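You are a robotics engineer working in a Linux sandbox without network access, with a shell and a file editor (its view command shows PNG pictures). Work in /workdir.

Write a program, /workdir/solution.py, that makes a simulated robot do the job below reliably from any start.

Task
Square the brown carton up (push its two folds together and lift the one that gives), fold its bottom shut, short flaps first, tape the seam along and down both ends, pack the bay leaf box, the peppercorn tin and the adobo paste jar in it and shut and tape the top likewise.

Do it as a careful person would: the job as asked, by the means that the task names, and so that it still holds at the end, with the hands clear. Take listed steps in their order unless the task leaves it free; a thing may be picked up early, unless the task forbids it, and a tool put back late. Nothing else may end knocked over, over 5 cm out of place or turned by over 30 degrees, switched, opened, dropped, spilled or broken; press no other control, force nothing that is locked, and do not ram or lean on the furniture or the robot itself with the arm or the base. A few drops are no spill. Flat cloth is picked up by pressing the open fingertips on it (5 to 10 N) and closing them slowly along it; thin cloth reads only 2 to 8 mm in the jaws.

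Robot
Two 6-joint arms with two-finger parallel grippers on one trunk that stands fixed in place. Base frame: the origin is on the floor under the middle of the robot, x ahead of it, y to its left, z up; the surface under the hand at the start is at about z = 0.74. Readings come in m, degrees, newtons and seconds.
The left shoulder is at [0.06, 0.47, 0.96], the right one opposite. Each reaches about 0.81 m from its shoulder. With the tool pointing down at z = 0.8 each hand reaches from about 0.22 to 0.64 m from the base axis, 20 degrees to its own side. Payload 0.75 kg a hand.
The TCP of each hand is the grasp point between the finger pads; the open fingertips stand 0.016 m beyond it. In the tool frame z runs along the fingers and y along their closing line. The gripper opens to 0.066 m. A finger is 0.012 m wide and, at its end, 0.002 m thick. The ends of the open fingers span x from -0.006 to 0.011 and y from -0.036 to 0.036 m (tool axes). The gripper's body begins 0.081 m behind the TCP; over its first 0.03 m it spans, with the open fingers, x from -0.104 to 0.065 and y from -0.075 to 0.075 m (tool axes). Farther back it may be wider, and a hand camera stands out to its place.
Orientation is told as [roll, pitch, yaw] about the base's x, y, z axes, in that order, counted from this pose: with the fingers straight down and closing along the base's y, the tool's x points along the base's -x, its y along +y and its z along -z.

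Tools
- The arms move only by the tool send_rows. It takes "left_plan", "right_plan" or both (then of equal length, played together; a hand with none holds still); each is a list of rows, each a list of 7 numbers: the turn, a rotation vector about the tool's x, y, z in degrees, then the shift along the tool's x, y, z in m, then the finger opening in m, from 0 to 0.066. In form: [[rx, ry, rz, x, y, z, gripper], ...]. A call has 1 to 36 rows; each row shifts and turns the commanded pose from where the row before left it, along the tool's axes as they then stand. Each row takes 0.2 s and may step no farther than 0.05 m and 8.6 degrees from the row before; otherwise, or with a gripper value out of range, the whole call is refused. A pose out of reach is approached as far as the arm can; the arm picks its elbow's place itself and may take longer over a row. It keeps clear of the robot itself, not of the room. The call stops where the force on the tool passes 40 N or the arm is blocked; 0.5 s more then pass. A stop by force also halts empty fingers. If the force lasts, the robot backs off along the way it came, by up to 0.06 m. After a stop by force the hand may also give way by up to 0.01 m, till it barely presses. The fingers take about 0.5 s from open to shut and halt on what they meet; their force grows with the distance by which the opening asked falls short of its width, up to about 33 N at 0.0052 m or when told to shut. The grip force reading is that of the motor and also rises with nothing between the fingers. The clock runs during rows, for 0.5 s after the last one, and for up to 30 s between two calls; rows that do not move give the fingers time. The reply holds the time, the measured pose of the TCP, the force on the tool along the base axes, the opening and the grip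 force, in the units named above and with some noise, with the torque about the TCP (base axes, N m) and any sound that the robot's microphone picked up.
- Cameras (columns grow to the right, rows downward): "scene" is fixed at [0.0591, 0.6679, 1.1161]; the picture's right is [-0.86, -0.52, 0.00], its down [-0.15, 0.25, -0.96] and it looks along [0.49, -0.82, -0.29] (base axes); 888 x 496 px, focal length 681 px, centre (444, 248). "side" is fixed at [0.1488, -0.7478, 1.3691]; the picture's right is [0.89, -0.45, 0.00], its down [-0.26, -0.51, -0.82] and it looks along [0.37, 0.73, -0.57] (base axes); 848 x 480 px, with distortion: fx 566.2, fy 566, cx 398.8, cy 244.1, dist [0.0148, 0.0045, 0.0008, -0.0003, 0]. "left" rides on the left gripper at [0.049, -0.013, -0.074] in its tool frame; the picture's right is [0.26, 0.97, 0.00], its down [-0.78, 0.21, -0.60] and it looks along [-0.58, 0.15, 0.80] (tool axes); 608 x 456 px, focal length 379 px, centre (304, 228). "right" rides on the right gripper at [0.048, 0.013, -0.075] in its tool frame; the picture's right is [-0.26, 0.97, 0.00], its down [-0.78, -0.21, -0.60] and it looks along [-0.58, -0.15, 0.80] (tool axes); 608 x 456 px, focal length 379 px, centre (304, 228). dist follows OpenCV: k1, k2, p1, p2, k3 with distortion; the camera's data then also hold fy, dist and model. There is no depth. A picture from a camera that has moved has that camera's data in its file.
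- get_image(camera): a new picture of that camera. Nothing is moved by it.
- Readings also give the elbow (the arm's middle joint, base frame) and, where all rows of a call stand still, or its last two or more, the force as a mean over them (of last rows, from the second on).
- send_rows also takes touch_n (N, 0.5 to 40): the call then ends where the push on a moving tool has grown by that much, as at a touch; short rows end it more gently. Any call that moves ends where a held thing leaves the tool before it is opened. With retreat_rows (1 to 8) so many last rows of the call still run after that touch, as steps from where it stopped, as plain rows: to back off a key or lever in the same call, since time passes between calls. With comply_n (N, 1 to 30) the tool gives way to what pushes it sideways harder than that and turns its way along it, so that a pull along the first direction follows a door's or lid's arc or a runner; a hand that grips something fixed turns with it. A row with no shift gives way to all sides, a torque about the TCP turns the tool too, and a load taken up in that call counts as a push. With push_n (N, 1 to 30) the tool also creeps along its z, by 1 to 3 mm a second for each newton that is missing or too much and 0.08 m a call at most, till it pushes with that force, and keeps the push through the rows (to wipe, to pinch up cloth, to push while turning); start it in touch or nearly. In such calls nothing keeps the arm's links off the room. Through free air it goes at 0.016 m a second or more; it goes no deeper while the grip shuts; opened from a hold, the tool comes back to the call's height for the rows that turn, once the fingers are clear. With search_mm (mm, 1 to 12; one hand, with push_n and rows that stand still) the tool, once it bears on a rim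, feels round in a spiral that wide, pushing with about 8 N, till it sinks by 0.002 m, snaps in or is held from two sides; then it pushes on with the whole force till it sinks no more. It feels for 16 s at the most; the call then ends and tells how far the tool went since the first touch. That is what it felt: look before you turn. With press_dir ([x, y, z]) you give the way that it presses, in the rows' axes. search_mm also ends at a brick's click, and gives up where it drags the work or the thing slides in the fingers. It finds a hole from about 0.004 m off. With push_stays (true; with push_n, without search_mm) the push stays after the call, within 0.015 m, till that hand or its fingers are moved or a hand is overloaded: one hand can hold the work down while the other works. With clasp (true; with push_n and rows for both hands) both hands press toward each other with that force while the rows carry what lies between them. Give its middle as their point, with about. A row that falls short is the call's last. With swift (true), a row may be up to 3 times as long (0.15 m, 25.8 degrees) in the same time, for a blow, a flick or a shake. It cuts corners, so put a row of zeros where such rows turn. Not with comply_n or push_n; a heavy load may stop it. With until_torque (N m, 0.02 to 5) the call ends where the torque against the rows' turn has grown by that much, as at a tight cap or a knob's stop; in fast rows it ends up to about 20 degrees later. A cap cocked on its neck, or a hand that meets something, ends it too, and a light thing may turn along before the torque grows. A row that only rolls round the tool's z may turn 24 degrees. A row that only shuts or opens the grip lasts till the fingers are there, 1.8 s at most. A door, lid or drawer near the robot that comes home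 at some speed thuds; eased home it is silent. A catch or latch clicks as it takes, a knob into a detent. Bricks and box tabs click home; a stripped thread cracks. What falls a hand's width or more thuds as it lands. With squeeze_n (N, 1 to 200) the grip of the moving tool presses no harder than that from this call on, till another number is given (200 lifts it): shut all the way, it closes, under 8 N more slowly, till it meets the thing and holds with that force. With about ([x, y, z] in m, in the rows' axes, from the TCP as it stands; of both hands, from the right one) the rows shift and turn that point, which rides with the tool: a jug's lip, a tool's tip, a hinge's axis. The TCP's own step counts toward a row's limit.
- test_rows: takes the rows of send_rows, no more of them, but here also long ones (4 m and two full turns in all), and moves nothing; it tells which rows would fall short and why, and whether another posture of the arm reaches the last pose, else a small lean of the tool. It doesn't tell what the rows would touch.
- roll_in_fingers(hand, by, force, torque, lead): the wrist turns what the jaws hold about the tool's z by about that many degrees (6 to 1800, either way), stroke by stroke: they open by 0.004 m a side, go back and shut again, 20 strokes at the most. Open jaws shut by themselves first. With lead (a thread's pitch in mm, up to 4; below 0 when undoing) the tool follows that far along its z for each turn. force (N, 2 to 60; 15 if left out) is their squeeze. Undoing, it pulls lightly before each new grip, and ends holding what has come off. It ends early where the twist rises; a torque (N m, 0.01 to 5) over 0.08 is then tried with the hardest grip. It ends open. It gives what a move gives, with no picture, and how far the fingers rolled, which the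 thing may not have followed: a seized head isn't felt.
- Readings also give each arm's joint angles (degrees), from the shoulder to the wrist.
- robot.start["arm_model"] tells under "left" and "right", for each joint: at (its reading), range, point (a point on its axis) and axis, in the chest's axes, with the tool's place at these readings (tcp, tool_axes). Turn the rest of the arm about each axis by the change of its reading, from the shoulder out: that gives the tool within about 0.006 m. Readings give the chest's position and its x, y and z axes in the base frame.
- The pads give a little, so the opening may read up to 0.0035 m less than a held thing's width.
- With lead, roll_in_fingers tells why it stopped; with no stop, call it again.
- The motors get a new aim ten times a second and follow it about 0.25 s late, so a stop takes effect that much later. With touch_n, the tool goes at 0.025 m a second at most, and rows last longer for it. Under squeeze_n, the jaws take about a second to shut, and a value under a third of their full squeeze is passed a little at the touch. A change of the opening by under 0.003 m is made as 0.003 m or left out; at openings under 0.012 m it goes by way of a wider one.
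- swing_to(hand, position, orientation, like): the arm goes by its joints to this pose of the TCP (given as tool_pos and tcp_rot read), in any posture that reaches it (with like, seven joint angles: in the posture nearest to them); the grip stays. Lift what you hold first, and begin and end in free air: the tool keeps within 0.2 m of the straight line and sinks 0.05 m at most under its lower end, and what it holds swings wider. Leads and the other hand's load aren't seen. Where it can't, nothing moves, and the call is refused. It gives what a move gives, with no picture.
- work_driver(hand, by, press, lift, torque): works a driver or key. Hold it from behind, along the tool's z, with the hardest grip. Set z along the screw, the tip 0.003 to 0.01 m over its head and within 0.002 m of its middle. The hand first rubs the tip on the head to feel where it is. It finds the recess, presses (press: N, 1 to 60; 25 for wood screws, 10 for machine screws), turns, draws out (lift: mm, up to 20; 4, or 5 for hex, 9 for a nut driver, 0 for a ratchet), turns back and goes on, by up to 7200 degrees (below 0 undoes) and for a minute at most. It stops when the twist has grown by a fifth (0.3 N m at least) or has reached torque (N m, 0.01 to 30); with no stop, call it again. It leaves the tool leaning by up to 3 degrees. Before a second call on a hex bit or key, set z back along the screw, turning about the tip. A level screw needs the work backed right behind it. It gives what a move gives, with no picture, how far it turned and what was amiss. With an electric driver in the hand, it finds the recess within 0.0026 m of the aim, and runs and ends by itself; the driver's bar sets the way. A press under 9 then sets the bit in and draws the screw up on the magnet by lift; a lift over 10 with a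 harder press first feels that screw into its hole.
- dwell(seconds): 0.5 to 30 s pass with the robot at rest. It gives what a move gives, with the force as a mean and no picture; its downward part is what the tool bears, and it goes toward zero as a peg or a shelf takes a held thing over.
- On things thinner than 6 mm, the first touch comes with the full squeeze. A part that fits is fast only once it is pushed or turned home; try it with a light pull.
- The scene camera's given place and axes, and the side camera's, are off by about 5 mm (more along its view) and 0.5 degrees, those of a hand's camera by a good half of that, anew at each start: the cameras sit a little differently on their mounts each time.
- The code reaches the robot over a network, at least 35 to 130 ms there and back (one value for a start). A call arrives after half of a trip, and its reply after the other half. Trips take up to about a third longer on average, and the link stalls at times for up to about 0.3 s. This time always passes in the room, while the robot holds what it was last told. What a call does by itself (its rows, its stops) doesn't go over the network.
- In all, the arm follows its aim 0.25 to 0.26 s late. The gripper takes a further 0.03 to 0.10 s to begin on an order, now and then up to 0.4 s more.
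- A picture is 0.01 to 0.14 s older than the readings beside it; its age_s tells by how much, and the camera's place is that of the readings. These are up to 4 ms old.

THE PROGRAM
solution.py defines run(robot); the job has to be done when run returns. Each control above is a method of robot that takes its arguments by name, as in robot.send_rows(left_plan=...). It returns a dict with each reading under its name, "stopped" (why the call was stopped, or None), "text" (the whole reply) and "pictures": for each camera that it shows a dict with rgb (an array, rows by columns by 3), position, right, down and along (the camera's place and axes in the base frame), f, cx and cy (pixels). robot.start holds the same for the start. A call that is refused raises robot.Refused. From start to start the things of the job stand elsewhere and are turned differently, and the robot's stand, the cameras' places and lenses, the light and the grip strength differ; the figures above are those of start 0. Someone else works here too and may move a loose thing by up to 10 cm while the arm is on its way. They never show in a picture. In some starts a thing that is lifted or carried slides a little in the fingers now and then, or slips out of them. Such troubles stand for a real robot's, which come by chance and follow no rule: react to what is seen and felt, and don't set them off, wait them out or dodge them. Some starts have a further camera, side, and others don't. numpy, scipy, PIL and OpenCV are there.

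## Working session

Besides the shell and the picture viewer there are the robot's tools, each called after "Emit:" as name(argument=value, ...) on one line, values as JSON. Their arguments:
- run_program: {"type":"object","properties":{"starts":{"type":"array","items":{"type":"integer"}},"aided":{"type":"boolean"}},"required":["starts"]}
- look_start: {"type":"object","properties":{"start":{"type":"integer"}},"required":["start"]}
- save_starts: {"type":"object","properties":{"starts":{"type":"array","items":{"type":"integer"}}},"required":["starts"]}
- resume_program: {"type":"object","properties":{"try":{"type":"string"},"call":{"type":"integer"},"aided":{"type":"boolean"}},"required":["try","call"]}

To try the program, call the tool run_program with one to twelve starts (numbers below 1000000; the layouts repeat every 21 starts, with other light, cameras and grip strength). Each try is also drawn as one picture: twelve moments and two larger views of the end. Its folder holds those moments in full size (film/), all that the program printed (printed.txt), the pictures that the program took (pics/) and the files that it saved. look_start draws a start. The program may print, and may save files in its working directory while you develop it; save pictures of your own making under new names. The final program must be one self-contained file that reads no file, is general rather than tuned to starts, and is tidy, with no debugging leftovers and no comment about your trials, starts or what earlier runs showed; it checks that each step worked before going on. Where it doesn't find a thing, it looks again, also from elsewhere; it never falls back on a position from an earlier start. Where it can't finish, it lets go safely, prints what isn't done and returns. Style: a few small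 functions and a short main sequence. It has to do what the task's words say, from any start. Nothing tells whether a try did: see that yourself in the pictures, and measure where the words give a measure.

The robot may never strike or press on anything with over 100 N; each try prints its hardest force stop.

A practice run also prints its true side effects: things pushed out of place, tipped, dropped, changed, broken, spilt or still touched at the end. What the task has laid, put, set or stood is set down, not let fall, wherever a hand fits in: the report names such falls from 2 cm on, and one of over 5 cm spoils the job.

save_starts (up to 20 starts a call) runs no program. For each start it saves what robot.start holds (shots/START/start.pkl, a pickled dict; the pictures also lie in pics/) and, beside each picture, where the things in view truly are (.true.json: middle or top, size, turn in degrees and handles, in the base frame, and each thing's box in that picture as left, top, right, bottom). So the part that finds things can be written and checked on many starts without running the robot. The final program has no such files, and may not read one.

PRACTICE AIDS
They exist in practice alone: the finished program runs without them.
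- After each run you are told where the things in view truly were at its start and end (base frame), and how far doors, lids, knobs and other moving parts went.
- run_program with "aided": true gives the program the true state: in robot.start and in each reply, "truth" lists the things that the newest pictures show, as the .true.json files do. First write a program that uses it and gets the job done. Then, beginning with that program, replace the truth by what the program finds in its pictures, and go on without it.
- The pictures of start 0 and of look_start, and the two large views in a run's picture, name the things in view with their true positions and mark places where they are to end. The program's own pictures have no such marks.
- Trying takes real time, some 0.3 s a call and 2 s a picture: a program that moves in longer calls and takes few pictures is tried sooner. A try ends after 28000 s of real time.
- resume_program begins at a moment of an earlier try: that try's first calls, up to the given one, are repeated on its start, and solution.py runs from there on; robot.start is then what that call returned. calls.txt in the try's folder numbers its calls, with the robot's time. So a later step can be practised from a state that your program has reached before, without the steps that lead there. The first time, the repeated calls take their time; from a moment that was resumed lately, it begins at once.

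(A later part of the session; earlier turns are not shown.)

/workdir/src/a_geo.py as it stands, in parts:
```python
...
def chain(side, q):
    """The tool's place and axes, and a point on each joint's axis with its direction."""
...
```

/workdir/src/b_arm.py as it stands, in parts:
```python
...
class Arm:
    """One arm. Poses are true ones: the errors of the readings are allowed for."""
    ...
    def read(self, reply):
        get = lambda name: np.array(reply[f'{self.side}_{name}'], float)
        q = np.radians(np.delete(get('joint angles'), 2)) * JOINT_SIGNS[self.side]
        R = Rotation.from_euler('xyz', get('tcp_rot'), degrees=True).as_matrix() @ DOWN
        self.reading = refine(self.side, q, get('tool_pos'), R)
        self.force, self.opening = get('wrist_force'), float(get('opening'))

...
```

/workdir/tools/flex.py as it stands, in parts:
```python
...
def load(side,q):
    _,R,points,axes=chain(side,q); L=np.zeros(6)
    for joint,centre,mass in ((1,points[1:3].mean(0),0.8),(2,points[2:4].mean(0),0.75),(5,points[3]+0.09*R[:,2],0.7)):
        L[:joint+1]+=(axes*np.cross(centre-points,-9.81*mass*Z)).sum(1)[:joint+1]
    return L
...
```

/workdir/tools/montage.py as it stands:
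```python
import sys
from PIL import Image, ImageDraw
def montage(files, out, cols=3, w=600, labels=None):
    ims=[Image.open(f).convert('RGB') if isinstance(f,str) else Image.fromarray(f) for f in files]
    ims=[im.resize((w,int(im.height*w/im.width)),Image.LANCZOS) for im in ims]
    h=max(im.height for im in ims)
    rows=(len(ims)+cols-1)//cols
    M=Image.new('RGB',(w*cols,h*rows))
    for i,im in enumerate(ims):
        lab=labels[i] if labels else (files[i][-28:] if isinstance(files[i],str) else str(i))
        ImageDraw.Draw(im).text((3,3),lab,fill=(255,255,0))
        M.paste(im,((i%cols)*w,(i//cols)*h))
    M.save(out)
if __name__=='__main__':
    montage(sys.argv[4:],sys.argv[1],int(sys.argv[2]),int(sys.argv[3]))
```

```bash
cd /workdir; cat > tools/keepout.py <<'EOF'
exec(open('/workdir/tools/lib.py').read())
seen=set(); OK={'left':[], 'right':[]}; BAD=[]
for f in sorted(glob.glob('/workdir/runs/0[67][0789]_*/log.pkl')):
    try: log=pickle.load(open(f,'rb'))
    except Exception: continue
    for e in log:
        if e['name'] not in('send_rows','swing_to') or not e['arms']: continue
        for side in('left','right'):
            A=Arm.__new__(Arm); A.__dict__.update(e['arms'][side]); A.read(e['rep'])
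            if e['rep'].get('stopped'): continue
            d=np.abs(A.reading-A.target).max()
            if d<0.06: OK[side].append(A.reading)
            elif d>0.12 and np.linalg.norm(A.push)<1: BAD.append((f.split('/')[-2],e['call'],e['name'],side,A.target,A.reading,A.force,e['rep']['text']))
pickle.dump((OK,BAD),open('/tmp/keep.pkl','wb'))
for run,c,name,side,t,r,F,text in BAD:
    p,R,P,_=chain(side,t); p2,R2,P2,_=chain(side,r); key=(run,side,tuple((p*50).round()))
    if key in seen: continue
    seen.add(key)
    print(run[:3],run[9:],c,name[:4],side[0],'tcp',p.round(2),'wr',P[3].round(2),'el',P[2].round(2),'x',R[:,0].round(1),'-> tcp',p2.round(2),'wr',P2[3].round(2),'el',P2[2].round(2),'F%.0f'%np.linalg.norm(F))
EOF
python3 tools/keepout.py | sed 's/  */ /g; s/0\././g' | cut -c1-200; grep -h "call " runs/070_*/log.txt | sed -E 's/call [0-9]+//; s/[0-9.]+/N/g' | sort | uniq -c | sort -rn | head -14 | cut -c1-240
```

```text
060 10 42 send r tcp [ .38 -.3 1.17] wr [ .24 -.44 1.22] el [-.05 -.49 1.24] x [ .7 -.7 -. ] -> tcp [ .41 -.27 1.09] wr [ .24 -.36 1.16] el [-. -.51 1.26] F5
060 10 43 send r tcp [ .36 -.36 1.12] wr [ .23 -.46 1.24] el [-.07 -.48 1.24] x [ .8 -.3 .6] -> tcp [ .37 -.24 1.16] wr [ .22 -.37 1.16] el [-.02 -.52 1.25] F9
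060 10 44 send r tcp [ .36 -.36 .99] wr [ .23 -.46 1.11] el [-.03 -.48 1.25] x [ .8 -.2 .6] -> tcp [ .42 -.18 1.28] wr [ .26 -.31 1.27] el [ .03 -.5 1.26] F9
060 10 46 send r tcp [ .36 -.36 1.02] wr [ .23 -.46 1.14] el [-.05 -.48 1.25] x [ .8 -.2 .6] -> tcp [ .41 -.2 1.24] wr [ .26 -.33 1.24] el [ .01 -.5 1.26] F9
060 10 47 send r tcp [ .4 -.27 1.09] wr [ .29 -.36 1.23] el [ .02 -.49 1.26] x [-.5 .9 .1] -> tcp [ .4 -.19 1.18] wr [ .26 -.33 1.22] el [ .02 -.5 1.26] F3
060 10 48 send r tcp [ .35 -.2 1.11] wr [ .29 -.34 1.24] el [ .03 -.49 1.26] x [-.2 .7 .7] -> tcp [ .39 -.18 1.17] wr [ .26 -.33 1.22] el [ .02 -.5 1.26] F2
060 10 49 send r tcp [ .35 -.2 .99] wr [ .29 -.34 1.11] el [ .06 -.47 1.27] x [-.2 .7 .7] -> tcp [ .52 -.19 1.12] wr [ .39 -.34 1.17] el [ .12 -.45 1.26] F9
060 10 51 send r tcp [ .35 -.2 1.02] wr [ .29 -.34 1.14] el [ .05 -.48 1.27] x [-.2 .7 .7] -> tcp [ .48 -.19 1.13] wr [ .36 -.33 1.18] el [ .09 -.45 1.26] F10
060 10 52 send r tcp [ .35 -.24 1.1 ] wr [ .24 -.27 1.26] el [ .04 -.49 1.26] x [ .7 -.6 .3] -> tcp [ .42 -.21 1.16] wr [ .24 -.29 1.14] el [ .05 -.48 1.27] F9
060 10 53 send r tcp [ .36 -.24 1.12] wr [ .23 -.27 1.28] el [ .04 -.5 1.26] x [ .7 -.4 .5] -> tcp [ .42 -.21 1.16] wr [ .24 -.29 1.14] el [ .05 -.48 1.27] F10
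060 10 54 send r tcp [ .36 -.24 .99] wr [ .23 -.27 1.15] el [ .05 -.48 1.27] x [ .7 -.4 .5] -> tcp [ .52 -.16 1.08] wr [ .33 -.24 1.07] el [ .15 -.39 1.24] F10
060 10 56 send r tcp [ .36 -.24 1.02] wr [ .23 -.27 1.18] el [ .05 -.49 1.27] x [ .7 -.4 .5] -> tcp [ .49 -.17 1.1 ] wr [ .31 -.25 1.08] el [ .13 -.41 1.25] F11
060 10 57 send r tcp [ .32 -.33 1.07] wr [ .28 -.48 1.18] el [-.01 -.47 1.26] x [-.5 .6 .6] -> tcp [ .46 -.26 1.07] wr [ .4 -.45 1.07] el [ .16 -.46 1.25] F4
060 10 58 send r tcp [ .33 -.34 1.11] wr [ .27 -.52 1.18] el [-.01 -.45 1.26] x [-.1 .4 .9] -> tcp [ .44 -.29 1.11] wr [ .4 -.48 1.05] el [ .17 -.47 1.25] F5
060 10 59 send r tcp [ .33 -.34 1. ] wr [ .27 -.52 1.06] el [ .06 -.47 1.27] x [-.1 .4 .9] -> tcp [ .52 -.25 1.03] wr [ .49 -.43 .97] el [ .27 -.45 1.18] F10
060 10 61 send r tcp [ .33 -.34 1.03] wr [ .27 -.52 1.09] el [ .03 -.46 1.26] x [-.1 .4 .9] -> tcp [ .51 -.26 1.05] wr [ .47 -.45 .99] el [ .25 -.46 1.2 ] F12
060 10 62 send r tcp [ .38 -.18 1.05] wr [ .32 -.15 1.24] el [ .13 -.38 1.24] x [ .8 -.6 .3] -> tcp [ .5 -.17 1.07] wr [ .38 -.26 1.2 ] el [ .14 -.42 1.25] F4
060 10 63 send r tcp [ .36 -.09 1.12] wr [ .23 -.06 1.27] el [ .12 -.33 1.23] x [.7 .2 .6] -> tcp [ .5 -.17 1.07] wr [ .38 -.26 1.2 ] el [ .14 -.42 1.25] F7
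060 10 64 send r tcp [ .37 -.09 1. ] wr [ .23 -.06 1.14] el [ .12 -.32 1.22] x [.7 .2 .6] -> tcp [ .51 -.16 1.08] wr [ .39 -.26 1.21] el [ .14 -.42 1.25] F11
060 10 66 send r tcp [ .37 -.09 1.03] wr [ .23 -.06 1.17] el [ .12 -.33 1.23] x [.7 .2 .6] -> tcp [ .49 -.2 1.08] wr [ .37 -.29 1.21] el [ .11 -.44 1.26] F12
060 10 67 send r tcp [ .37 -.16 1.08] wr [ .28 -.23 1.24] el [ .07 -.45 1.27] x [-.7 .7 -.1] -> tcp [ .42 -.23 1.03] wr [ .24 -.32 1.06] el [ .07 -.46 1.27] F9
060 10 68 send r tcp [ .37 -.19 1.12] wr [ .27 -.29 1.26] el [ .04 -.49 1.26] x [.4 .6 .7] -> tcp [ .41 -.23 1.03] wr [ .23 -.31 1.06] el [ .07 -.46 1.27] F10
060 10 69 send r tcp [ .37 -.19 1. ] wr [ .27 -.29 1.14] el [ .06 -.47 1.27] x [.4 .6 .7] -> tcp [ .42 -.22 1.02] wr [ .24 -.3 1.05] el [ .09 -.44 1.26] F8
060 10 71 send r tcp [ .37 -.19 1.03] wr [ .27 -.29 1.17] el [ .05 -.47 1.27] x [.4 .6 .7] -> tcp [ .4 -.24 1.05] wr [ .22 -.32 1.07] el [ .06 -.47 1.27] F9
060 10 72 send r tcp [ .39 -.37 1.12] wr [ .46 -.52 1.22] el [ .17 -.48 1.25] x [-.9 -.2 .4] -> tcp [ .41 -.25 1.02] wr [ .24 -.34 1.07] el [ .05 -.47 1.27] F8
060 10 73 send r tcp [ .39 -.37 .99] wr [ .46 -.52 1.09] el [ .2 -.49 1.23] x [-.9 -.2 .4] -> tcp [ .41 -.13 .97] wr [ .24 -.22 1.02] el [ .12 -.38 1.25] F9
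060 10 75 send r tcp [ .39 -.37 1.02] wr [ .46 -.52 1.12] el [ .19 -.49 1.24] x [-.9 -.2 .4] -> tcp [ .41 -.17 .98] wr [ .24 -.26 1.04] el [ .11 -.41 1.26] F11
060 10 76 send r tcp [ .36 -.06 1.12] wr [.24 .01 1.27] el [ .14 -.25 1.16] x [.8 . .6] -> tcp [ .57 -.24 .88] wr [ .65 -.41 .95] el [ .36 -.44 1.01] F17
060 10 77 send r tcp [ .36 -.06 1.06] wr [.24 .01 1.2 ] el [ .13 -.27 1.18] x [.8 . .6] -> tcp [ .57 -.23 .88] wr [ .65 -.4 .95] el [ .36 -.44 1. ] F23
060 10 79 send r tcp [ .36 -.06 1.09] wr [.24 .01 1.23] el [ .14 -.27 1.18] x [.8 . .6] -> tcp [ .56 -.25 .87] wr [ .65 -.42 .94] el [ .36 -.44 1.02] F26
060 10 80 send r tcp [ .32 -.57 1.08] wr [ .33 -.56 1.28] el [ .05 -.47 1.27] x [-1. -. .] -> tcp [ .41 -.16 .99] wr [ .44 -.35 1.02] el [ .22 -.42 1.21] F12
060 29 49 send r tcp [ .42 -.43 1.09] wr [ .26 -.45 1.21] el [-.04 -.48 1.25] x [-.3 .9 -.3] -> tcp [ .46 -.46 1.14] wr [ .26 -.47 1.18] el [-.03 -.47 1.25] F5
060 29 50 send r tcp [ .35 -.32 1.12] wr [ .25 -.44 1.23] el [-.04 -.49 1.25] x [.1 .6 .8] -> tcp [ .39 -.5 1.05] wr [ .24 -.45 1.18] el [-.05 -.48 1.25] F8
060 29 51 send r tcp [ .35 -.31 .98] wr [ .25 -.44 1.1 ] el [-. -.48 1.26] x [.1 .6 .8] -> tcp [ .47 -.61 1.05] wr [ .33 -.56 1.19] el [ .06 -.47 1.27] F8
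060 29 53 send r tcp [ .35 -.31 1.01] wr [ .25 -.44 1.13] el [-.02 -.48 1.26] x [.1 .6 .8] -> tcp [ .45 -.58 1.05] wr [ .31 -.53 1.19] el [ .03 -.46 1.26] F8
060 29 54 send r tcp [ .35 -.23 1.05] wr [ .27 -.26 1.23] el [ .06 -.47 1.27] x [ .6 -.8 .1] -> tcp [ .42 -.57 .97] wr [ .25 -.47 1. ] el [ .1 -.47 1.26] F5
060 29 55 send r tcp [ .37 -.18 1.13] wr [ .22 -.18 1.27] el [ .08 -.44 1.26] x [.6 .5 .6] -> tcp [ .39 -.51 .92] wr [ .19 -.48 .93] el [ .2 -.48 1.23] F8
060 29 56 send r tcp [ .36 -.17 1.03] wr [ .22 -.18 1.17] el [ .08 -.43 1.26] x [.6 .5 .6] -> tcp [ .39 -.51 .92] wr [ .19 -.48 .93] el [ .2 -.48 1.23] F4
060 29 58 send r tcp [ .36 -.18 1.06] wr [ .22 -.18 1.2 ] el [ .08 -.44 1.26] x [.6 .5 .6] -> tcp [ .37 -.48 .92] wr [ .17 -.45 .94] el [ .19 -.44 1.23] F11
060 29 59 send r tcp [ .33 -.35 1.05] wr [ .28 -.45 1.21] el [-.01 -.48 1.26] x [-.9 .5 . ] -> tcp [ .35 -.52 1.09] wr [ .23 -.41 1.19] el [-.05 -.51 1.24] F6
060 29 60 send r tcp [ .34 -.38 1.11] wr [ .23 -.52 1.2 ] el [-.05 -.43 1.24] x [.2 .4 .9] -> tcp [ .33 -.46 1.12] wr [ .19 -.45 1.27] el [-.1 -.5 1.22] F6
060 29 61 send r tcp [ .33 -.38 .98] wr [ .23 -.52 1.07] el [ .01 -.45 1.26] x [.2 .4 .9] -> tcp [ .4 -.57 1.12] wr [ .27 -.56 1.27] el [-. -.44 1.26] F8
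060 29 63 send r tcp [ .34 -.38 1.01] wr [ .23 -.52 1.1 ] el [-.01 -.45 1.26] x [.2 .4 .9] -> tcp [ .39 -.54 1.12] wr [ .26 -.53 1.27] el [-.03 -.44 1.25] F7
060 29 64 send r tcp [ .37 -.24 1.03] wr [ .34 -.19 1.22] el [ .13 -.4 1.25] x [ .3 -.9 .3] -> tcp [ .4 -.5 .99] wr [ .26 -.37 .94] el [ .19 -.4 1.23] F4
060 29 65 send r tcp [ .36 -.11 1.13] wr [ .21 -.03 1.24] el [ .12 -.31 1.22] x [.7 .2 .7] -> tcp [ .37 -.46 .92] wr [ .2 -.39 .84] el [ .28 -.34 1.13] F5
060 29 66 send r tcp [ .36 -.11 1. ] wr [ .21 -.03 1.11] el [ .12 -.3 1.21] x [.7 .2 .7] -> tcp [ .44 -.56 .87] wr [ .26 -.49 .8 ] el [ .34 -.5 1.09] F13
060 29 68 send r tcp [ .36 -.11 1.03] wr [ .21 -.03 1.14] el [ .12 -.3 1.21] x [.7 .2 .7] -> tcp [ .42 -.52 .87] wr [ .24 -.46 .81] el [ .33 -.45 1.09] F11
060 29 69 send r tcp [ .32 -.21 1.11] wr [ .24 -.28 1.28] el [ .03 -.5 1.26] x [-.7 .7 -. ] -> tcp [ .34 -.54 .98] wr [ .18 -.48 1.08] el [-.08 -.46 1.23] F3
060 29 70 send r tcp [ .32 -.22 1.12] wr [ .23 -.3 1.28] el [ .02 -.51 1.26] x [-.5 .9 .2] -> tcp [ .33 -.53 .99] wr [ .17 -.49 1.1 ] el [-.11 -.44 1.22] F6
060 29 71 send r tcp [ .31 -.21 .99] wr [ .23 -.3 1.15] el [ .03 -.5 1.26] x [-.5 .8 .2] -> tcp [ .39 -.63 .93] wr [ .24 -.59 1.05] el [ .06 -.47 1.27] F8
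060 29 73 send r tcp [ .31 -.21 1.02] wr [ .23 -.3 1.18] el [ .03 -.5 1.26] x [-.5 .8 .2] -> tcp [ .38 -.61 .95] wr [ .22 -.56 1.07] el [ .02 -.45 1.26] F8
060 29 74 send r tcp [ .45 -.35 1.11] wr [ .48 -.49 1.25] el [ .18 -.48 1.24] x [-.5 .6 .7] -> tcp [ .39 -.6 .96] wr [ .23 -.55 1.07] el [ .02 -.45 1.26] F5
060 29 75 send r tcp [ .44 -.35 1.07] wr [ .48 -.49 1.21] el [ .18 -.48 1.24] x [-.5 .6 .7] -> tcp [ .42 -.63 .96] wr [ .26 -.58 1.08] el [ .06 -.47 1.27] F8
060 29 77 send r tcp [ .44 -.35 1.1 ] wr [ .48 -.49 1.24] el [ .18 -.48 1.24] x [-.5 .6 .7] -> tcp [ .4 -.61 .96] wr [ .24 -.56 1.07] el [ .03 -.46 1.26] F8
060 29 79 send r tcp [ .35 -.11 .99] wr [ .22 -. 1.09] el [ .13 -.27 1.18] x [ .6 -.1 .8] -> tcp [ .49 -.71 1.01] wr [ .33 -.65 1.12] el [ .11 -.5 1.26] F8
060 29 81 send r tcp [ .35 -.11 1.02] wr [ .22 -. 1.12] el [ .13 -.28 1.19] x [ .6 -.1 .8] -> tcp [ .46 -.68 .99] wr [ .31 -.62 1.1 ] el [ .09 -.49 1.26] F10
060 29 82 send r tcp [ .33 -.57 1.08] wr [ .33 -.55 1.28] el [ .05 -.47 1.27] x [-1. . .] -> tcp [ .55 -.63 .9 ] wr [ .36 -.58 .95] el [ .22 -.53 1.21] F8
060 29 84 send l tcp [.36 .02 1.01] wr [.27 .18 1.09] el [.12 .39 1.25] x [ .3 -.2 .9] -> tcp [.36 .02 1.06] wr [.26 .18 1.14] el [.1 .41 1.26] F3
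060 29 86 send l tcp [.36 .02 1.04] wr [.27 .18 1.12] el [.11 .4 1.25] x [ .3 -.2 .9] -> tcp [.36 .02 1.09] wr [.27 .18 1.17] el [.1 .41 1.26] F6
060 29 87 send l tcp [.37 .03 1.12] wr [.27 .18 1.2 ] el [.1 .42 1.26] x [ .3 -.3 .9] -> tcp [.36 .02 1.17] wr [.27 .17 1.25] el [.09 .42 1.26] F7
060 29 91 send l tcp [ .38 -.07 1.1 ] wr [.29 .08 1.2 ] el [.14 .34 1.22] x [-.9 -.4 -.2] -> tcp [.38 .01 1.1 ] wr [.28 .16 1.19] el [.11 .4 1.25] F10
060 29 92 send l tcp [ .35 -.1 1.12] wr [.28 .06 1.23] el [.14 .32 1.21] x [-.3 -.6 .7] -> tcp [.41 .03 1.11] wr [.29 .18 1.17] el [.11 .4 1.25] F4
060 29 93 send l tcp [ .35 -.1 .99] wr [.28 .06 1.09] el [.15 .3 1.2 ] x [-.3 -.6 .7] -> tcp [.41 .01 1.11] wr [.3 .16 1.18] el [.12 .39 1.25] F10
060 29 95 send l tcp [ .35 -.1 1.02] wr [.28 .06 1.12] el [.15 .31 1.21] x [-.3 -.6 .7] -> tcp [.41 .05 1.08] wr [.3 .19 1.16] el [.11 .41 1.26] F11
060 29 96 send l tcp [ .45 -.02 1.15] wr [.39 .17 1.19] el [.17 .37 1.23] x [.9 .3 .1] -> tcp [.35 .08 1.01] wr [.26 .21 1.13] el [.09 .43 1.26] F11
060 29 97 send l tcp [.46 .04 1.11] wr [.4 .2 1.21] el [.17 .39 1.23] x [ .5 -.3 .8] -> tcp [.35 .11 1. ] wr [.27 .22 1.14] el [.09 .43 1.26] F7
060 29 98 send l tcp [.46 .03 1. ] wr [.4 .2 1.09] el [.19 .37 1.22] x [ .5 -.3 .8] -> tcp [.33 .13 .9 ] wr [.24 .25 1.04] el [.11 .41 1.26] F2
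060 29 100 send l tcp [.46 .03 1.03] wr [.4 .2 1.12] el [.18 .38 1.22] x [ .5 -.3 .8] -> tcp [.34 .13 .93] wr [.25 .24 1.08] el [.1 .42 1.26] F7
060 29 101 send l tcp [ .39 -.03 1.12] wr [.29 .13 1.2 ] el [.13 .37 1.24] x [-.9 -.5 -.2] -> tcp [.35 .12 .95] wr [.26 .23 1.08] el [.1 .42 1.26] F4
060 29 102 send l tcp [ .32 -.05 1.12] wr [.26 .12 1.21] el [.11 .38 1.25] x [-.5 -.5 .6] -> tcp [.4 .13 1. ] wr [.27 .25 1.1 ] el [.1 .43 1.26] F5
060 29 103 send l tcp [ .32 -.05 1. ] wr [.26 .12 1.1 ] el [.13 .35 1.23] x [-.5 -.5 .6] -> tcp [ .4 -. 1.05] wr [.27 .13 1.14] el [.12 .37 1.24] F10
060 29 105 send l tcp [ .32 -.05 1.03] wr [.26 .12 1.13] el [.12 .36 1.24] x [-.5 -.5 .6] -> tcp [.4 .04 1.03] wr [.28 .16 1.12] el [.12 .38 1.25] F11
060 29 106 send l tcp [ .34 -.04 1.1 ] wr [.24 .08 1.21] el [.11 .36 1.24] x [.8 .3 .4] -> tcp [.41 .06 1.03] wr [.29 .2 1.11] el [.12 .4 1.25] F11
060 29 107 send l tcp [ .36 -.04 1.12] wr [.23 .08 1.22] el [.11 .35 1.24] x [ .5 -.1 .8] -> tcp [.39 .05 1.05] wr [.27 .19 1.11] el [.11 .4 1.25] F11
060 29 108 send l tcp [ .36 -.04 1.01] wr [.23 .08 1.11] el [.12 .33 1.23] x [ .6 -.1 .8] -> tcp [.4 .05 1.05] wr [.28 .2 1.11] el [.11 .4 1.25] F4
060 29 110 send l tcp [ .36 -.04 1.04] wr [.23 .08 1.14] el [.12 .34 1.23] x [ .5 -.1 .8] -> tcp [.36 .04 1.07] wr [.24 .19 1.13] el [.1 .41 1.26] F11
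060 29 111 send l tcp [ .41 -.03 1.08] wr [.34 .11 1.2 ] el [.16 .35 1.22] x [-.9 -.5 . ] -> tcp [ .35 -. 1.11] wr [.23 .11 1.23] el [.1 .38 1.25] F12
060 29 112 send l tcp [ .42 -.04 1.12] wr [.37 .13 1.22] el [.17 .35 1.22] x [-. -.5 .9] -> tcp [ .31 -.02 1.13] wr [.23 .1 1.26] el [.11 .37 1.25] F14
060 29 113 send l tcp [ .41 -.04 1.01] wr [.37 .13 1.11] el [.18 .34 1.21] x [-. -.5 .8] -> tcp [.42 . 1.09] wr [.34 .12 1.23] el [.15 .36 1.23] F13
060 29 115 send l tcp [ .41 -.04 1.04] wr [.37 .13 1.14] el [.18 .34 1.21] x [-. -.5 .9] -> tcp [ .37 -.01 1.1 ] wr [.3 .11 1.24] el [.13 .36 1.24] F14
060 29 116 send l tcp [ .36 -.06 1.08] wr [.26 .07 1.2 ] el [.13 .33 1.23] x [.8 .6 . ] -> tcp [.31 .02 1.06] wr [.19 .15 1.15] el [.09 .41 1.26] F11
060 29 117 send l tcp [ .34 -.07 1.12] wr [.22 .05 1.21] el [.11 .33 1.23] x [ .4 -.3 .9] -> tcp [.26 .01 1.07] wr [.16 .17 1.13] el [.07 .43 1.26] F11
060 29 118 send l tcp [ .34 -.07 .98] wr [.22 .05 1.08] el [.12 .31 1.21] x [ .4 -.3 .9] -> tcp [.37 .04 1.03] wr [.26 .19 1.09] el [.11 .4 1.25] F9
060 29 120 send l tcp [ .34 -.07 1.01] wr [.22 .05 1.11] el [.12 .31 1.22] x [ .4 -.3 .9] -> tcp [.33 .02 1.04] wr [.22 .18 1.1 ] el [.1 .4 1.26] F11
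060 29 121 send l tcp [ .46 -.01 1.03] wr [.47 .12 1.18] el [.24 .31 1.15] x [-1. .1 -.1] -> tcp [ .38 -.03 1.16] wr [.25 .02 1.31] el [.16 .25 1.15] F8
060 29 122 send l tcp [.46 .01 1.11] wr [.52 .18 1.2 ] el [.28 .33 1.12] x [-.7 -. .7] -> tcp [ .38 -.03 1.16] wr [.25 .02 1.31] el [.16 .25 1.14] F6
060 29 123 send l tcp [.46 .01 .98] wr [.52 .18 1.07] el [.28 .33 1.13] x [-.8 -. .7] -> tcp [ .38 -.03 1.16] wr [.25 .02 1.31] el [.16 .24 1.14] F5
060 29 125 send l tcp [.46 .01 1.01] wr [.52 .18 1.1 ] el [.27 .34 1.13] x [-.8 -. .7] -> tcp [ .34 -.01 1.14] wr [.22 .04 1.29] el [.12 .31 1.21] F20
060 29 126 send l tcp [ .27 -.1 1.12] wr [.22 .04 1.25] el [.11 .33 1.22] x [-.7 -.6 .4] -> tcp [.35 .1 .99] wr [.23 .24 1.06] el [.1 .42 1.26] F9
060 29 127 send l tcp [ .27 -.1 1.03] wr [.22 .04 1.15] el [.12 .32 1.22] x [-.7 -.6 .4] -> tcp [.35 .1 .99] wr [.24 .24 1.07] el [.1 .42 1.26] F8
060 29 129 send l tcp [ .27 -.1 1.06] wr [.22 .04 1.18] el [.11 .32 1.22] x [-.7 -.6 .4] -> tcp [.32 .11 .98] wr [.2 .25 1.06] el [.08 .44 1.26] F10
060 29 130 send l tcp [ .37 -.07 .99] wr [ .24 -.03 1.14] el [.14 .25 1.16] x [.7 .5 .5] -> tcp [.35 .04 1.03] wr [.23 .2 1.03] el [.12 .37 1.24] F9
060 29 133 send l tcp [ .37 -.07 1.02] wr [ .24 -.03 1.17] el [.14 .25 1.16] x [.7 .5 .5] -> tcp [.33 .05 1.04] wr [.21 .21 1.04] el [.11 .39 1.25] F11
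060 29 134 send l tcp [.41 .03 1.11] wr [.48 .16 1.25] el [.25 .33 1.15] x [-.9 .4 .1] -> tcp [.31 .13 1.16] wr [.3 .24 1.33] el [.09 .44 1.26] F12
060 29 135 send l tcp [.41 .03 .99] wr [.48 .16 1.13] el [.24 .34 1.17] x [-.9 .4 .1] -> tcp [.41 .08 1.1 ] wr [.4 .19 1.27] el [.17 .38 1.23] F14
060 29 137 send l tcp [.41 .03 1.02] wr [.48 .16 1.16] el [.24 .34 1.17] x [-.9 .4 .1] -> tcp [.38 .1 1.12] wr [.37 .21 1.29] el [.14 .4 1.25] F14
060 29 138 send l tcp [.33 .42 1.08] wr [.33 .42 1.28] el [.04 .47 1.27] x [-1. . -.] -> tcp [.56 .45 1.25] wr [.4 .52 1.34] el [.11 .48 1.26] F3
067 43 74 send r tcp [ .41 -.29 1.05] wr [ .4 -.34 1.24] el [ .12 -.45 1.26] x [-1. .2 . ] -> tcp [ .43 -.35 1.06] wr [ .41 -.38 1.25] el [ .12 -.45 1.26] F5
069 318 245 send l tcp [.48 .01 1.05] wr [.54 .2 1.08] el [.28 .34 1.13] x [-1. .3 -. ] -> tcp [.49 .04 1.12] wr [.55 .23 1.15] el [.28 .36 1.14] F6
069 322 65 send r tcp [ .17 -.23 .77] wr [ .16 -.23 .97] el [ .11 -.36 1.24] x [-.6 -.8 -. ] -> tcp [ .18 -.22 .85] wr [ .17 -.22 1.05] el [ .08 -.41 1.26] F7
069 322 69 send r tcp [ .17 -.23 .76] wr [ .16 -.23 .96] el [ .12 -.34 1.23] x [-.6 -.8 -. ] -> tcp [ .18 -.22 .85] wr [ .17 -.22 1.05] el [ .08 -.42 1.26] F6
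069 322 70 send r tcp [ .25 -.36 .76] wr [ .25 -.36 .96] el [ .16 -.41 1.24] x [-.6 -.8 -. ] -> tcp [ .22 -.29 .89] wr [ .21 -.28 1.09] el [ .06 -.47 1.27] F10
069 322 71 send r tcp [ .25 -.36 .84] wr [ .25 -.36 1.04] el [ .08 -.46 1.27] x [-.6 -.8 -. ] -> tcp [ .25 -.26 .92] wr [ .24 -.26 1.11] el [ .07 -.46 1.27] F6
069 322 72 send r tcp [ .39 -.27 1.05] wr [ .46 -.25 1.24] el [ .2 -.39 1.22] x [-.5 -.8 .3] -> tcp [ .46 -.11 .85] wr [ .52 -.08 1.04] el [ .29 -.28 1.02] F12
069 322 75 send r tcp [ .33 -.19 1.05] wr [ .36 -.12 1.24] el [ .16 -.35 1.22] x [-.6 -.7 .4] -> tcp [ .38 -.06 .77] wr [.4 . .96] el [ .23 -.23 1.05] F19
069 322 78 send r tcp [ .16 -.23 .84] wr [ .16 -.23 1.04] el [ .08 -.42 1.26] x [-.6 -.8 -. ] -> tcp [ .28 -.1 .77] wr [ .25 -.12 .96] el [ .16 -.29 1.19] F34
069 322 106 send r tcp [ .16 -.23 .77] wr [ .16 -.23 .97] el [ .11 -.36 1.24] x [-.6 -.8 -. ] -> tcp [ .17 -.22 .85] wr [ .17 -.22 1.05] el [ .08 -.42 1.26] F9
069 322 110 send r tcp [ .16 -.23 .76] wr [ .16 -.23 .96] el [ .11 -.34 1.23] x [-.6 -.8 -. ] -> tcp [ .17 -.22 .85] wr [ .17 -.22 1.05] el [ .08 -.42 1.26] F8
069 322 111 send r tcp [ .24 -.36 .76] wr [ .24 -.36 .96] el [ .16 -.41 1.24] x [-.6 -.8 -. ] -> tcp [ .21 -.29 .89] wr [ .2 -.28 1.09] el [ .06 -.48 1.27] F7
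069 322 112 send r tcp [ .24 -.36 .84] wr [ .24 -.36 1.04] el [ .07 -.46 1.27] x [-.6 -.8 -. ] -> tcp [ .25 -.26 .92] wr [ .23 -.26 1.12] el [ .07 -.46 1.27] F6
069 322 113 send r tcp [ .38 -.27 1.05] wr [ .46 -.24 1.24] el [ .2 -.39 1.22] x [-.5 -.8 .3] -> tcp [ .45 -.11 .86] wr [ .51 -.08 1.04] el [ .29 -.27 1.03] F13
069 322 116 send r tcp [ .32 -.19 1.05] wr [ .35 -.12 1.24] el [ .16 -.35 1.22] x [-.6 -.7 .4] -> tcp [ .37 -.05 .77] wr [.39 .01 .96] el [ .23 -.23 1.05] F10
069 324 271 send l tcp [ .47 -.01 1.04] wr [.53 .18 1.08] el [.28 .33 1.13] x [-1. .3 .1] -> tcp [.48 .02 1.1 ] wr [.55 .21 1.14] el [.28 .35 1.13] F6
069 327 96 send r tcp [ .4 -.28 1.05] wr [ .47 -.26 1.24] el [ .21 -.4 1.22] x [-.5 -.8 .3] -> tcp [ .42 -.26 1.03] wr [ .5 -.24 1.22] el [ .24 -.38 1.19] F15
069 335 241 send l tcp [.49 .02 1.06] wr [.54 .21 1.08] el [.28 .35 1.13] x [-1. .2 . ] -> tcp [.5 .05 1.13] wr [.55 .24 1.16] el [.28 .37 1.14] F10
070 341 181 send l tcp [.22 .06 .85] wr [.21 .05 1.05] el [.12 .3 1.2 ] x [-.8 -.6 -.1] -> tcp [.22 .05 .89] wr [.21 .04 1.09] el [.12 .3 1.21] F6
070 341 182 send l tcp [.33 .42 1.08] wr [.33 .42 1.28] el [.04 .47 1.26] x [-1. -. -.] -> tcp [.36 .4 1.13] wr [.37 .41 1.33] el [.08 .47 1.27] F4
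070 341 200 send l tcp [.36 .4 1.06] wr [.36 .41 1.26] el [.07 .47 1.27] x [-1. -. .] -> tcp [.39 .39 1.01] wr [.39 .39 1.21] el [.11 .46 1.26] F9
070 341 200 send r tcp [.23 .08 .98] wr [.15 .03 1.16] el [ .1 -.27 1.19] x [-.7 -.5 -.5] -> tcp [.24 .14 1.03] wr [.13 .09 1.18] el [ .1 -.19 1.08] F8
070 341 203 send r tcp [ .39 -.19 1.04] wr [ .33 -.1 1.21] el [ .16 -.34 1.22] x [ .6 -.6 .5] -> tcp [ .45 -.15 .91] wr [ .35 -.05 1.06] el [ .19 -.28 1.16] F16
070 341 206 send r tcp [.25 .02 1.03] wr [.16 . 1.21] el [ .1 -.29 1.21] x [ .9 -.3 .4] -> tcp [.26 .08 .88] wr [.16 .05 1.05] el [ .11 -.23 1.15] F15
070 341 209 send r tcp [.16 .05 1.03] wr [.02 .05 1.17] el [ .05 -.25 1.17] x [ .7 -.3 .7] -> tcp [.16 .11 .88] wr [.01 .09 1.01] el [ .04 -.2 1.1 ] F18
070 341 214 send r tcp [.25 .01 1.03] wr [.17 . 1.21] el [ .1 -.29 1.21] x [ .9 -.3 .4] -> tcp [.27 .06 .88] wr [.17 .05 1.05] el [ .11 -.23 1.14] F19
070 341 217 send r tcp [.16 .04 1.03] wr [.02 .05 1.17] el [ .04 -.25 1.17] x [ .7 -.3 .7] -> tcp [.16 .09 .88] wr [.01 .08 1.01] el [ .03 -.2 1.1 ] F16
070 341 222 send r tcp [.24 .09 .84] wr [.15 .04 1.01] el [ .1 -.23 1.14] x [-.7 -.5 -.5] -> tcp [.24 .12 .81] wr [.15 .06 .98] el [ .11 -.21 1.11] F4
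070 341 224 send r tcp [.23 .09 .81] wr [.15 .03 .98] el [ .1 -.22 1.13] x [-.7 -.5 -.5] -> tcp [.24 .12 .81] wr [.15 .06 .98] el [ .11 -.21 1.11] F4
070 341 233 send r tcp [.23 .08 .98] wr [.14 .03 1.15] el [ .09 -.27 1.19] x [-.7 -.5 -.5] -> tcp [.25 .15 1.01] wr [.13 .1 1.16] el [ .1 -.19 1.08] F5
070 341 235 send l tcp [.39 .39 1.05] wr [.39 .39 1.25] el [.1 .46 1.26] x [-1. . .] -> tcp [.39 .38 1. ] wr [.4 .39 1.2 ] el [.11 .46 1.26] F5
070 341 235 send r tcp [.23 .1 1.06] wr [.11 .03 1.2 ] el [ .08 -.26 1.18] x [-.6 -.5 -.7] -> tcp [.26 .16 1. ] wr [.13 .1 1.14] el [ .1 -.18 1.06] F2
070 343 125 send r tcp [ .19 -.25 .77] wr [ .19 -.25 .97] el [ .12 -.37 1.24] x [-.5 -.8 -. ] -> tcp [ .2 -.25 .81] wr [ .2 -.24 1.01] el [ .1 -.4 1.25] F5
070 343 129 send r tcp [ .19 -.25 .76] wr [ .19 -.25 .96] el [ .13 -.35 1.24] x [-.5 -.8 -. ] -> tcp [ .2 -.25 .81] wr [ .2 -.24 1.01] el [ .1 -.4 1.25] F3
070 343 130 send r tcp [ .28 -.37 .76] wr [ .27 -.37 .96] el [ .17 -.42 1.24] x [-.5 -.8 -. ] -> tcp [ .27 -.33 .82] wr [ .26 -.32 1.02] el [ .11 -.43 1.26] F9
070 343 131 send r tcp [ .28 -.37 .84] wr [ .27 -.37 1.04] el [ .09 -.45 1.26] x [-.5 -.8 -. ] -> tcp [ .3 -.32 .87] wr [ .29 -.3 1.07] el [ .1 -.44 1.26] F6
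070 343 132 send r tcp [ .41 -.27 1.05] wr [ .48 -.25 1.24] el [ .22 -.39 1.21] x [-.6 -.8 .3] -> tcp [ .49 -.19 .93] wr [ .56 -.16 1.11] el [ .31 -.31 1.05] F9
070 343 135 send r tcp [ .35 -.19 1.05] wr [ .38 -.12 1.24] el [ .18 -.34 1.21] x [-.6 -.7 .4] -> tcp [ .38 -.14 .81] wr [ .41 -.08 1. ] el [ .23 -.28 1.13] F5
070 343 138 send r tcp [ .19 -.26 .84] wr [ .19 -.26 1.04] el [ .09 -.43 1.26] x [-.5 -.9 -. ] -> tcp [ .27 -.18 .77] wr [ .26 -.19 .97] el [ .16 -.33 1.21] F34
070 343 162 send r tcp [ .18 -.25 .77] wr [ .18 -.26 .97] el [ .12 -.37 1.24] x [-.5 -.9 -. ] -> tcp [ .19 -.25 .83] wr [ .19 -.24 1.03] el [ .1 -.41 1.26] F5
070 343 166 send r tcp [ .18 -.25 .76] wr [ .18 -.26 .96] el [ .12 -.36 1.24] x [-.5 -.9 -. ] -> tcp [ .19 -.25 .83] wr [ .19 -.24 1.03] el [ .1 -.41 1.26] F4
070 343 167 send r tcp [ .27 -.37 .76] wr [ .27 -.37 .96] el [ .17 -.42 1.24] x [-.5 -.9 -. ] -> tcp [ .25 -.32 .84] wr [ .24 -.31 1.04] el [ .09 -.44 1.26] F10
070 343 168 send r tcp [ .27 -.37 .84] wr [ .27 -.37 1.04] el [ .09 -.46 1.26] x [-.5 -.9 -. ] -> tcp [ .28 -.3 .88] wr [ .27 -.3 1.08] el [ .09 -.44 1.26] F6
070 343 205 send r tcp [ .26 -.36 .76] wr [ .26 -.36 .96] el [ .17 -.41 1.24] x [-.4 -.9 -. ] -> tcp [ .24 -.32 .83] wr [ .24 -.31 1.03] el [ .09 -.44 1.26] F10
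070 343 206 send r tcp [ .26 -.36 .84] wr [ .26 -.36 1.04] el [ .09 -.45 1.26] x [-.4 -.9 -. ] -> tcp [ .27 -.3 .87] wr [ .27 -.29 1.07] el [ .09 -.44 1.26] F6
070 343 207 send r tcp [ .4 -.26 1.05] wr [ .47 -.23 1.24] el [ .21 -.38 1.21] x [-.5 -.8 .3] -> tcp [ .49 -.16 .87] wr [ .55 -.13 1.05] el [ .3 -.3 1.03] F13
070 343 210 send r tcp [ .33 -.18 1.05] wr [ .37 -.11 1.24] el [ .17 -.34 1.21] x [-.6 -.7 .4] -> tcp [ .4 -.15 .77] wr [ .42 -.1 .96] el [ .24 -.28 1.12] F37
070 348 156 send r tcp [ .27 -.38 .76] wr [ .27 -.38 .96] el [ .17 -.42 1.24] x [-.3 -1. . ] -> tcp [ .27 -.37 .78] wr [ .27 -.36 .98] el [ .15 -.42 1.25] F9
070 348 157 send r tcp [ .27 -.38 .84] wr [ .27 -.38 1.04] el [ .09 -.46 1.26] x [-.3 -1. . ] -> tcp [ .27 -.36 .84] wr [ .27 -.36 1.04] el [ .09 -.45 1.26] F7
070 348 158 send r tcp [ .4 -.29 1.05] wr [ .48 -.26 1.24] el [ .21 -.4 1.22] x [-.6 -.8 .3] -> tcp [ .44 -.25 1.03] wr [ .52 -.23 1.21] el [ .26 -.37 1.17] F16
070 348 161 send r tcp [ .34 -.2 1.05] wr [ .38 -.13 1.24] el [ .17 -.35 1.22] x [-.6 -.7 .4] -> tcp [ .34 -.2 1.01] wr [ .38 -.13 1.19] el [ .18 -.35 1.21] F16
070 348 169 send r tcp [ .21 -.32 .76] wr [ .21 -.32 .96] el [ .14 -.39 1.24] x [-.3 -1. . ] -> tcp [ .21 -.32 .79] wr [ .21 -.31 .99] el [ .12 -.41 1.25] F5
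070 348 178 send r tcp [ .21 -.32 .84] wr [ .21 -.32 1.04] el [ .07 -.46 1.27] x [-.3 -1. . ] -> tcp [ .23 -.29 .81] wr [ .23 -.28 1.01] el [ .12 -.41 1.25] F8
070 348 179 send r tcp [ .23 -.29 .98] wr [ .23 -.28 1.18] el [ .04 -.49 1.26] x [-.3 -.9 . ] -> tcp [ .29 -.22 .91] wr [ .29 -.2 1.11] el [ .12 -.4 1.25] F8
070 348 182 send r tcp [ .34 -.32 1.13] wr [ .34 -.33 1.33] el [ .08 -.46 1.27] x [ . -1. -.] -> tcp [ .38 -.29 1.03] wr [ .37 -.3 1.23] el [ .11 -.45 1.26] F8
070 348 193 send r tcp [ .23 -.29 .98] wr [ .23 -.28 1.18] el [ .04 -.49 1.26] x [-.3 -.9 .1] -> tcp [ .29 -.22 .91] wr [ .29 -.2 1.11] el [ .12 -.4 1.25] F5
070 352 140 send l tcp [.2 .06 .77] wr [.15 .02 .96] el [.11 .24 1.16] x [-.8 -.5 -.3] -> tcp [.22 .07 .84] wr [.16 .03 1.03] el [.11 .28 1.19] F8
070 352 141 send l tcp [.2 .06 .85] wr [.15 .02 1.04] el [.1 .28 1.19] x [-.8 -.5 -.3] -> tcp [.2 .03 .92] wr [ .14 -.01 1.1 ] el [.09 .27 1.19] F6
070 352 142 send l tcp [.33 .42 1.08] wr [.33 .42 1.28] el [.04 .47 1.27] x [-1. -. -.] -> tcp [.42 .34 1.19] wr [.42 .35 1.39] el [.18 .43 1.24] F5
070 352 166 send l tcp [.39 .37 1.05] wr [.4 .37 1.25] el [.12 .45 1.26] x [-1. -.1 .1] -> tcp [.43 .31 .9 ] wr [.45 .31 1.1 ] el [.2 .41 1.22] F6
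070 352 166 send r tcp [.24 .07 .97] wr [.17 .02 1.15] el [ .11 -.27 1.19] x [-.7 -.6 -.4] -> tcp [.25 .12 1.02] wr [.17 .06 1.19] el [ .11 -.23 1.14] F2
070 352 169 send r tcp [ .37 -.19 1.04] wr [ .4 -.09 1.21] el [ .2 -.32 1.18] x [ .1 -.9 .5] -> tcp [ .39 -.15 .92] wr [ .4 -.04 1.08] el [ .22 -.27 1.13] F12
070 352 172 send r tcp [.22 .02 1.02] wr [ .15 -. 1.21] el [ .09 -.3 1.21] x [ .9 -.2 .3] -> tcp [.2 .07 .9 ] wr [.12 .05 1.09] el [ .09 -.24 1.16] F17
070 352 175 send r tcp [.14 .04 1.02] wr [.01 .04 1.18] el [ .04 -.26 1.18] x [ .8 -.3 .6] -> tcp [.1 .09 .9 ] wr [-.03 .07 1.05] el [ .02 -.22 1.12] F14
070 352 180 send r tcp [ .27 -.01 1.02] wr [.22 .01 1.21] el [ .12 -.28 1.19] x [ .9 -.2 .3] -> tcp [.26 .04 .9 ] wr [.2 .06 1.08] el [ .12 -.23 1.13] F6
070 352 183 send r tcp [.19 .02 1.02] wr [ .25 -. 1.21] el [ .14 -.28 1.19] x [-1. -.2 .3] -> tcp [.18 .06 .9 ] wr [.23 .05 1.09] el [ .14 -.23 1.13] F17
070 352 186 send r tcp [.26 .05 .97] wr [ .19 -. 1.15] el [ .11 -.29 1.2 ] x [-.7 -.6 -.4] -> tcp [.23 .08 .85] wr [.17 .03 1.03] el [ .11 -.24 1.15] F16
070 352 190 send r tcp [.26 .05 .8 ] wr [ .19 -. .98] el [ .12 -.24 1.15] x [-.7 -.6 -.4] -> tcp [.23 .08 .82] wr [.17 .03 1. ] el [ .11 -.23 1.15] F6
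070 352 199 send r tcp [.25 .05 .97] wr [ .19 -. 1.15] el [ .11 -.29 1.2 ] x [-.7 -.6 -.4] -> tcp [.3 .13 1. ] wr [.19 .08 1.16] el [ .12 -.21 1.11] F20
070 352 201 send r tcp [ .39 -.21 .98] wr [ .31 -.18 1.16] el [ .13 -.39 1.25] x [-.9 .2 -.4] -> tcp [ .45 -.13 1.05] wr [ .33 -.09 1.2 ] el [ .15 -.34 1.22] F14
070 352 206 send r tcp [ .43 -.17 .8 ] wr [ .34 -.17 .98] el [ .19 -.33 1.19] x [-.8 .3 -.5] -> tcp [ .42 -.21 1.01] wr [ .31 -.18 1.18] el [ .12 -.4 1.25] F9
070 352 252 send l tcp [.38 .11 .98] wr [.42 .1 1.17] el [.21 .31 1.17] x [-.9 .3 .2] -> tcp [.34 .06 .78] wr [.4 .03 .97] el [.23 .25 1.09] F15
070 352 255 send l tcp [.43 .17 .97] wr [.45 .13 1.17] el [.23 .32 1.17] x [.2 1. .2] -> tcp [.41 .12 .78] wr [.44 .06 .97] el [.25 .26 1.09] F5
070 352 259 send l tcp [.31 .1 .97] wr [.32 .03 1.16] el [.17 .28 1.18] x [-.5 .8 .4] -> tcp [.28 .06 .78] wr [ .28 -.03 .96] el [.17 .22 1.09] F18
070 352 262 send l tcp [.38 .16 .97] wr [.46 .14 1.16] el [.23 .33 1.18] x [-.4 .9 .3] -> tcp [.36 .12 .78] wr [.44 .08 .96] el [.25 .27 1.09] F6
070 352 265 send l tcp [.31 .11 1.07] wr [.35 .16 1.26] el [.15 .38 1.24] x [-.9 -.2 .3] -> tcp [.31 .04 .9 ] wr [.36 .08 1.08] el [.19 .3 1.18] F14
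070 352 269 send l tcp [.4 .12 .98] wr [.43 .17 1.17] el [.2 .36 1.21] x [-.9 -.4 .2] -> tcp [.38 .08 .79] wr [.42 .11 .98] el [.24 .3 1.14] F3
070 352 272 send l tcp [.46 .19 .97] wr [.54 .3 1.12] el [.26 .4 1.18] x [-.8 -.2 .6] -> tcp [.45 .15 .78] wr [.53 .24 .93] el [.31 .35 1.09] F12
070 352 276 send l tcp [.43 .14 .98] wr [.45 .2 1.17] el [.21 .37 1.21] x [-.9 -.4 .2] -> tcp [.41 .1 .79] wr [.44 .14 .98] el [.25 .31 1.14] F16
070 352 279 send l tcp [.48 .22 .97] wr [.56 .33 1.12] el [.27 .41 1.17] x [-.8 -.2 .6] -> tcp [.48 .17 .77] wr [.55 .27 .93] el [.32 .37 1.09] F13
070 352 323 send r tcp [.22 .05 .77] wr [ .2 -.03 .95] el [ .13 -.24 1.15] x [-.2 -.9 -.4] -> tcp [.22 .05 .84] wr [ .2 -.03 1.02] el [ .12 -.27 1.18] F6
070 352 328 send r tcp [.22 .05 1. ] wr [ .2 -.03 1.19] el [ .11 -.32 1.22] x [-.2 -.9 -.4] -> tcp [.25 .16 .99] wr [.23 .07 1.17] el [ .14 -.2 1.07] F3
070 352 330 send r tcp [.23 .1 1.05] wr [.21 .01 1.23] el [ .12 -.27 1.19] x [-.2 -.9 -.4] -> tcp [.25 .16 .96] wr [.23 .08 1.14] el [ .14 -.19 1.06] F3
070 353 258 send r tcp [.22 .06 1. ] wr [ .19 -.04 1.17] el [ .11 -.32 1.22] x [-.2 -.8 -.5] -> tcp [.23 .16 1.03] wr [.2 .07 1.2 ] el [ .13 -.2 1.09] F10
070 353 261 send r tcp [ .44 -.21 1.03] wr [ .39 -.13 1.21] el [ .18 -.34 1.21] x [ .7 -.6 .5] -> tcp [ .48 -.16 .79] wr [ .43 -.09 .97] el [ .25 -.28 1.11] F14
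070 353 264 send r tcp [.25 .03 .98] wr [.18 .01 1.17] el [ .11 -.28 1.19] x [ .9 -.2 .3] -> tcp [.35 .02 .76] wr [.28 .01 .95] el [ .17 -.22 1.1 ] F25
     89      right hand out of reach, approached as far as the arm can: row N (row N: the arm would meet the robot's body; short by N m and N degrees)
     13      left hand out of reach, approached as far as the arm can: row N (row N: the arm would meet the robot's body; short by N m and N degrees)
      7      right hand out of reach, approached as far as the arm can: row N (row N: the arm is stretched; short by N m and N degrees)
      5      stopped in row N (right hand): the force on the tool passed its limit at N N (the readings are from after the stop); the commanded pose is now the measured one
      2      stopped in row N (left hand): the force on the tool passed its limit at N N (the readings are from after the stop); the commanded pose is now the measured one
      2      right hand out of reach, approached as far as the arm can: row N (row N: joint N at its end (N is at the shoulder); short by N m and N degrees)
      1      stopped in row N (left hand): the held thing left the tool; the commanded pose is now the measured one
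```

```bash
cd /workdir; grep -h "out of reach" runs/069_*/log.txt runs/068_*/log.txt | grep -v "meet the robot" | cut -c1-200 | head -8; grep -c "out of reach" runs/069_*/log.txt runs/068_*/log.txt | grep -v ":0"; grep -h "out of reach" runs/070_start34[18]/log.txt | head -3 | cut -c1-260; ls runs/070_start343/film | tail -4; python3 tools/montage.py view/a.png 2 640 $(ls runs/070_start343/film/* | sed -n '5p;9p')
```

```text
    call 72 right hand out of reach, approached as far as the arm can: row 10 (row 10: joint 2 at its end (1 is at the shoulder); short by 0.011 m and 1.0 degrees)
    call 113 right hand out of reach, approached as far as the arm can: row 10 (row 10: joint 2 at its end (1 is at the shoulder); short by 0.009 m and 1.0 degrees)
runs/069_start322/log.txt:16
runs/069_start323/log.txt:1
runs/069_start326/log.txt:1
runs/069_start327/log.txt:5
    call 176 left hand out of reach, approached as far as the arm can: row 3 (row 3: the arm would meet the robot's body; short by 0.02 m and 0.0 degrees)
    call 177 left hand out of reach, approached as far as the arm can: row 1 (row 1: the arm would meet the robot's body; short by 0.019 m and 1.0 degrees)
    call 178 left hand out of reach, approached as far as the arm can: row 1 (row 1: the arm would meet the robot's body; short by 0.02 m and 1.0 degrees)
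08_203s.png
09_240s.png
10_300s.png
11_342s.png
```

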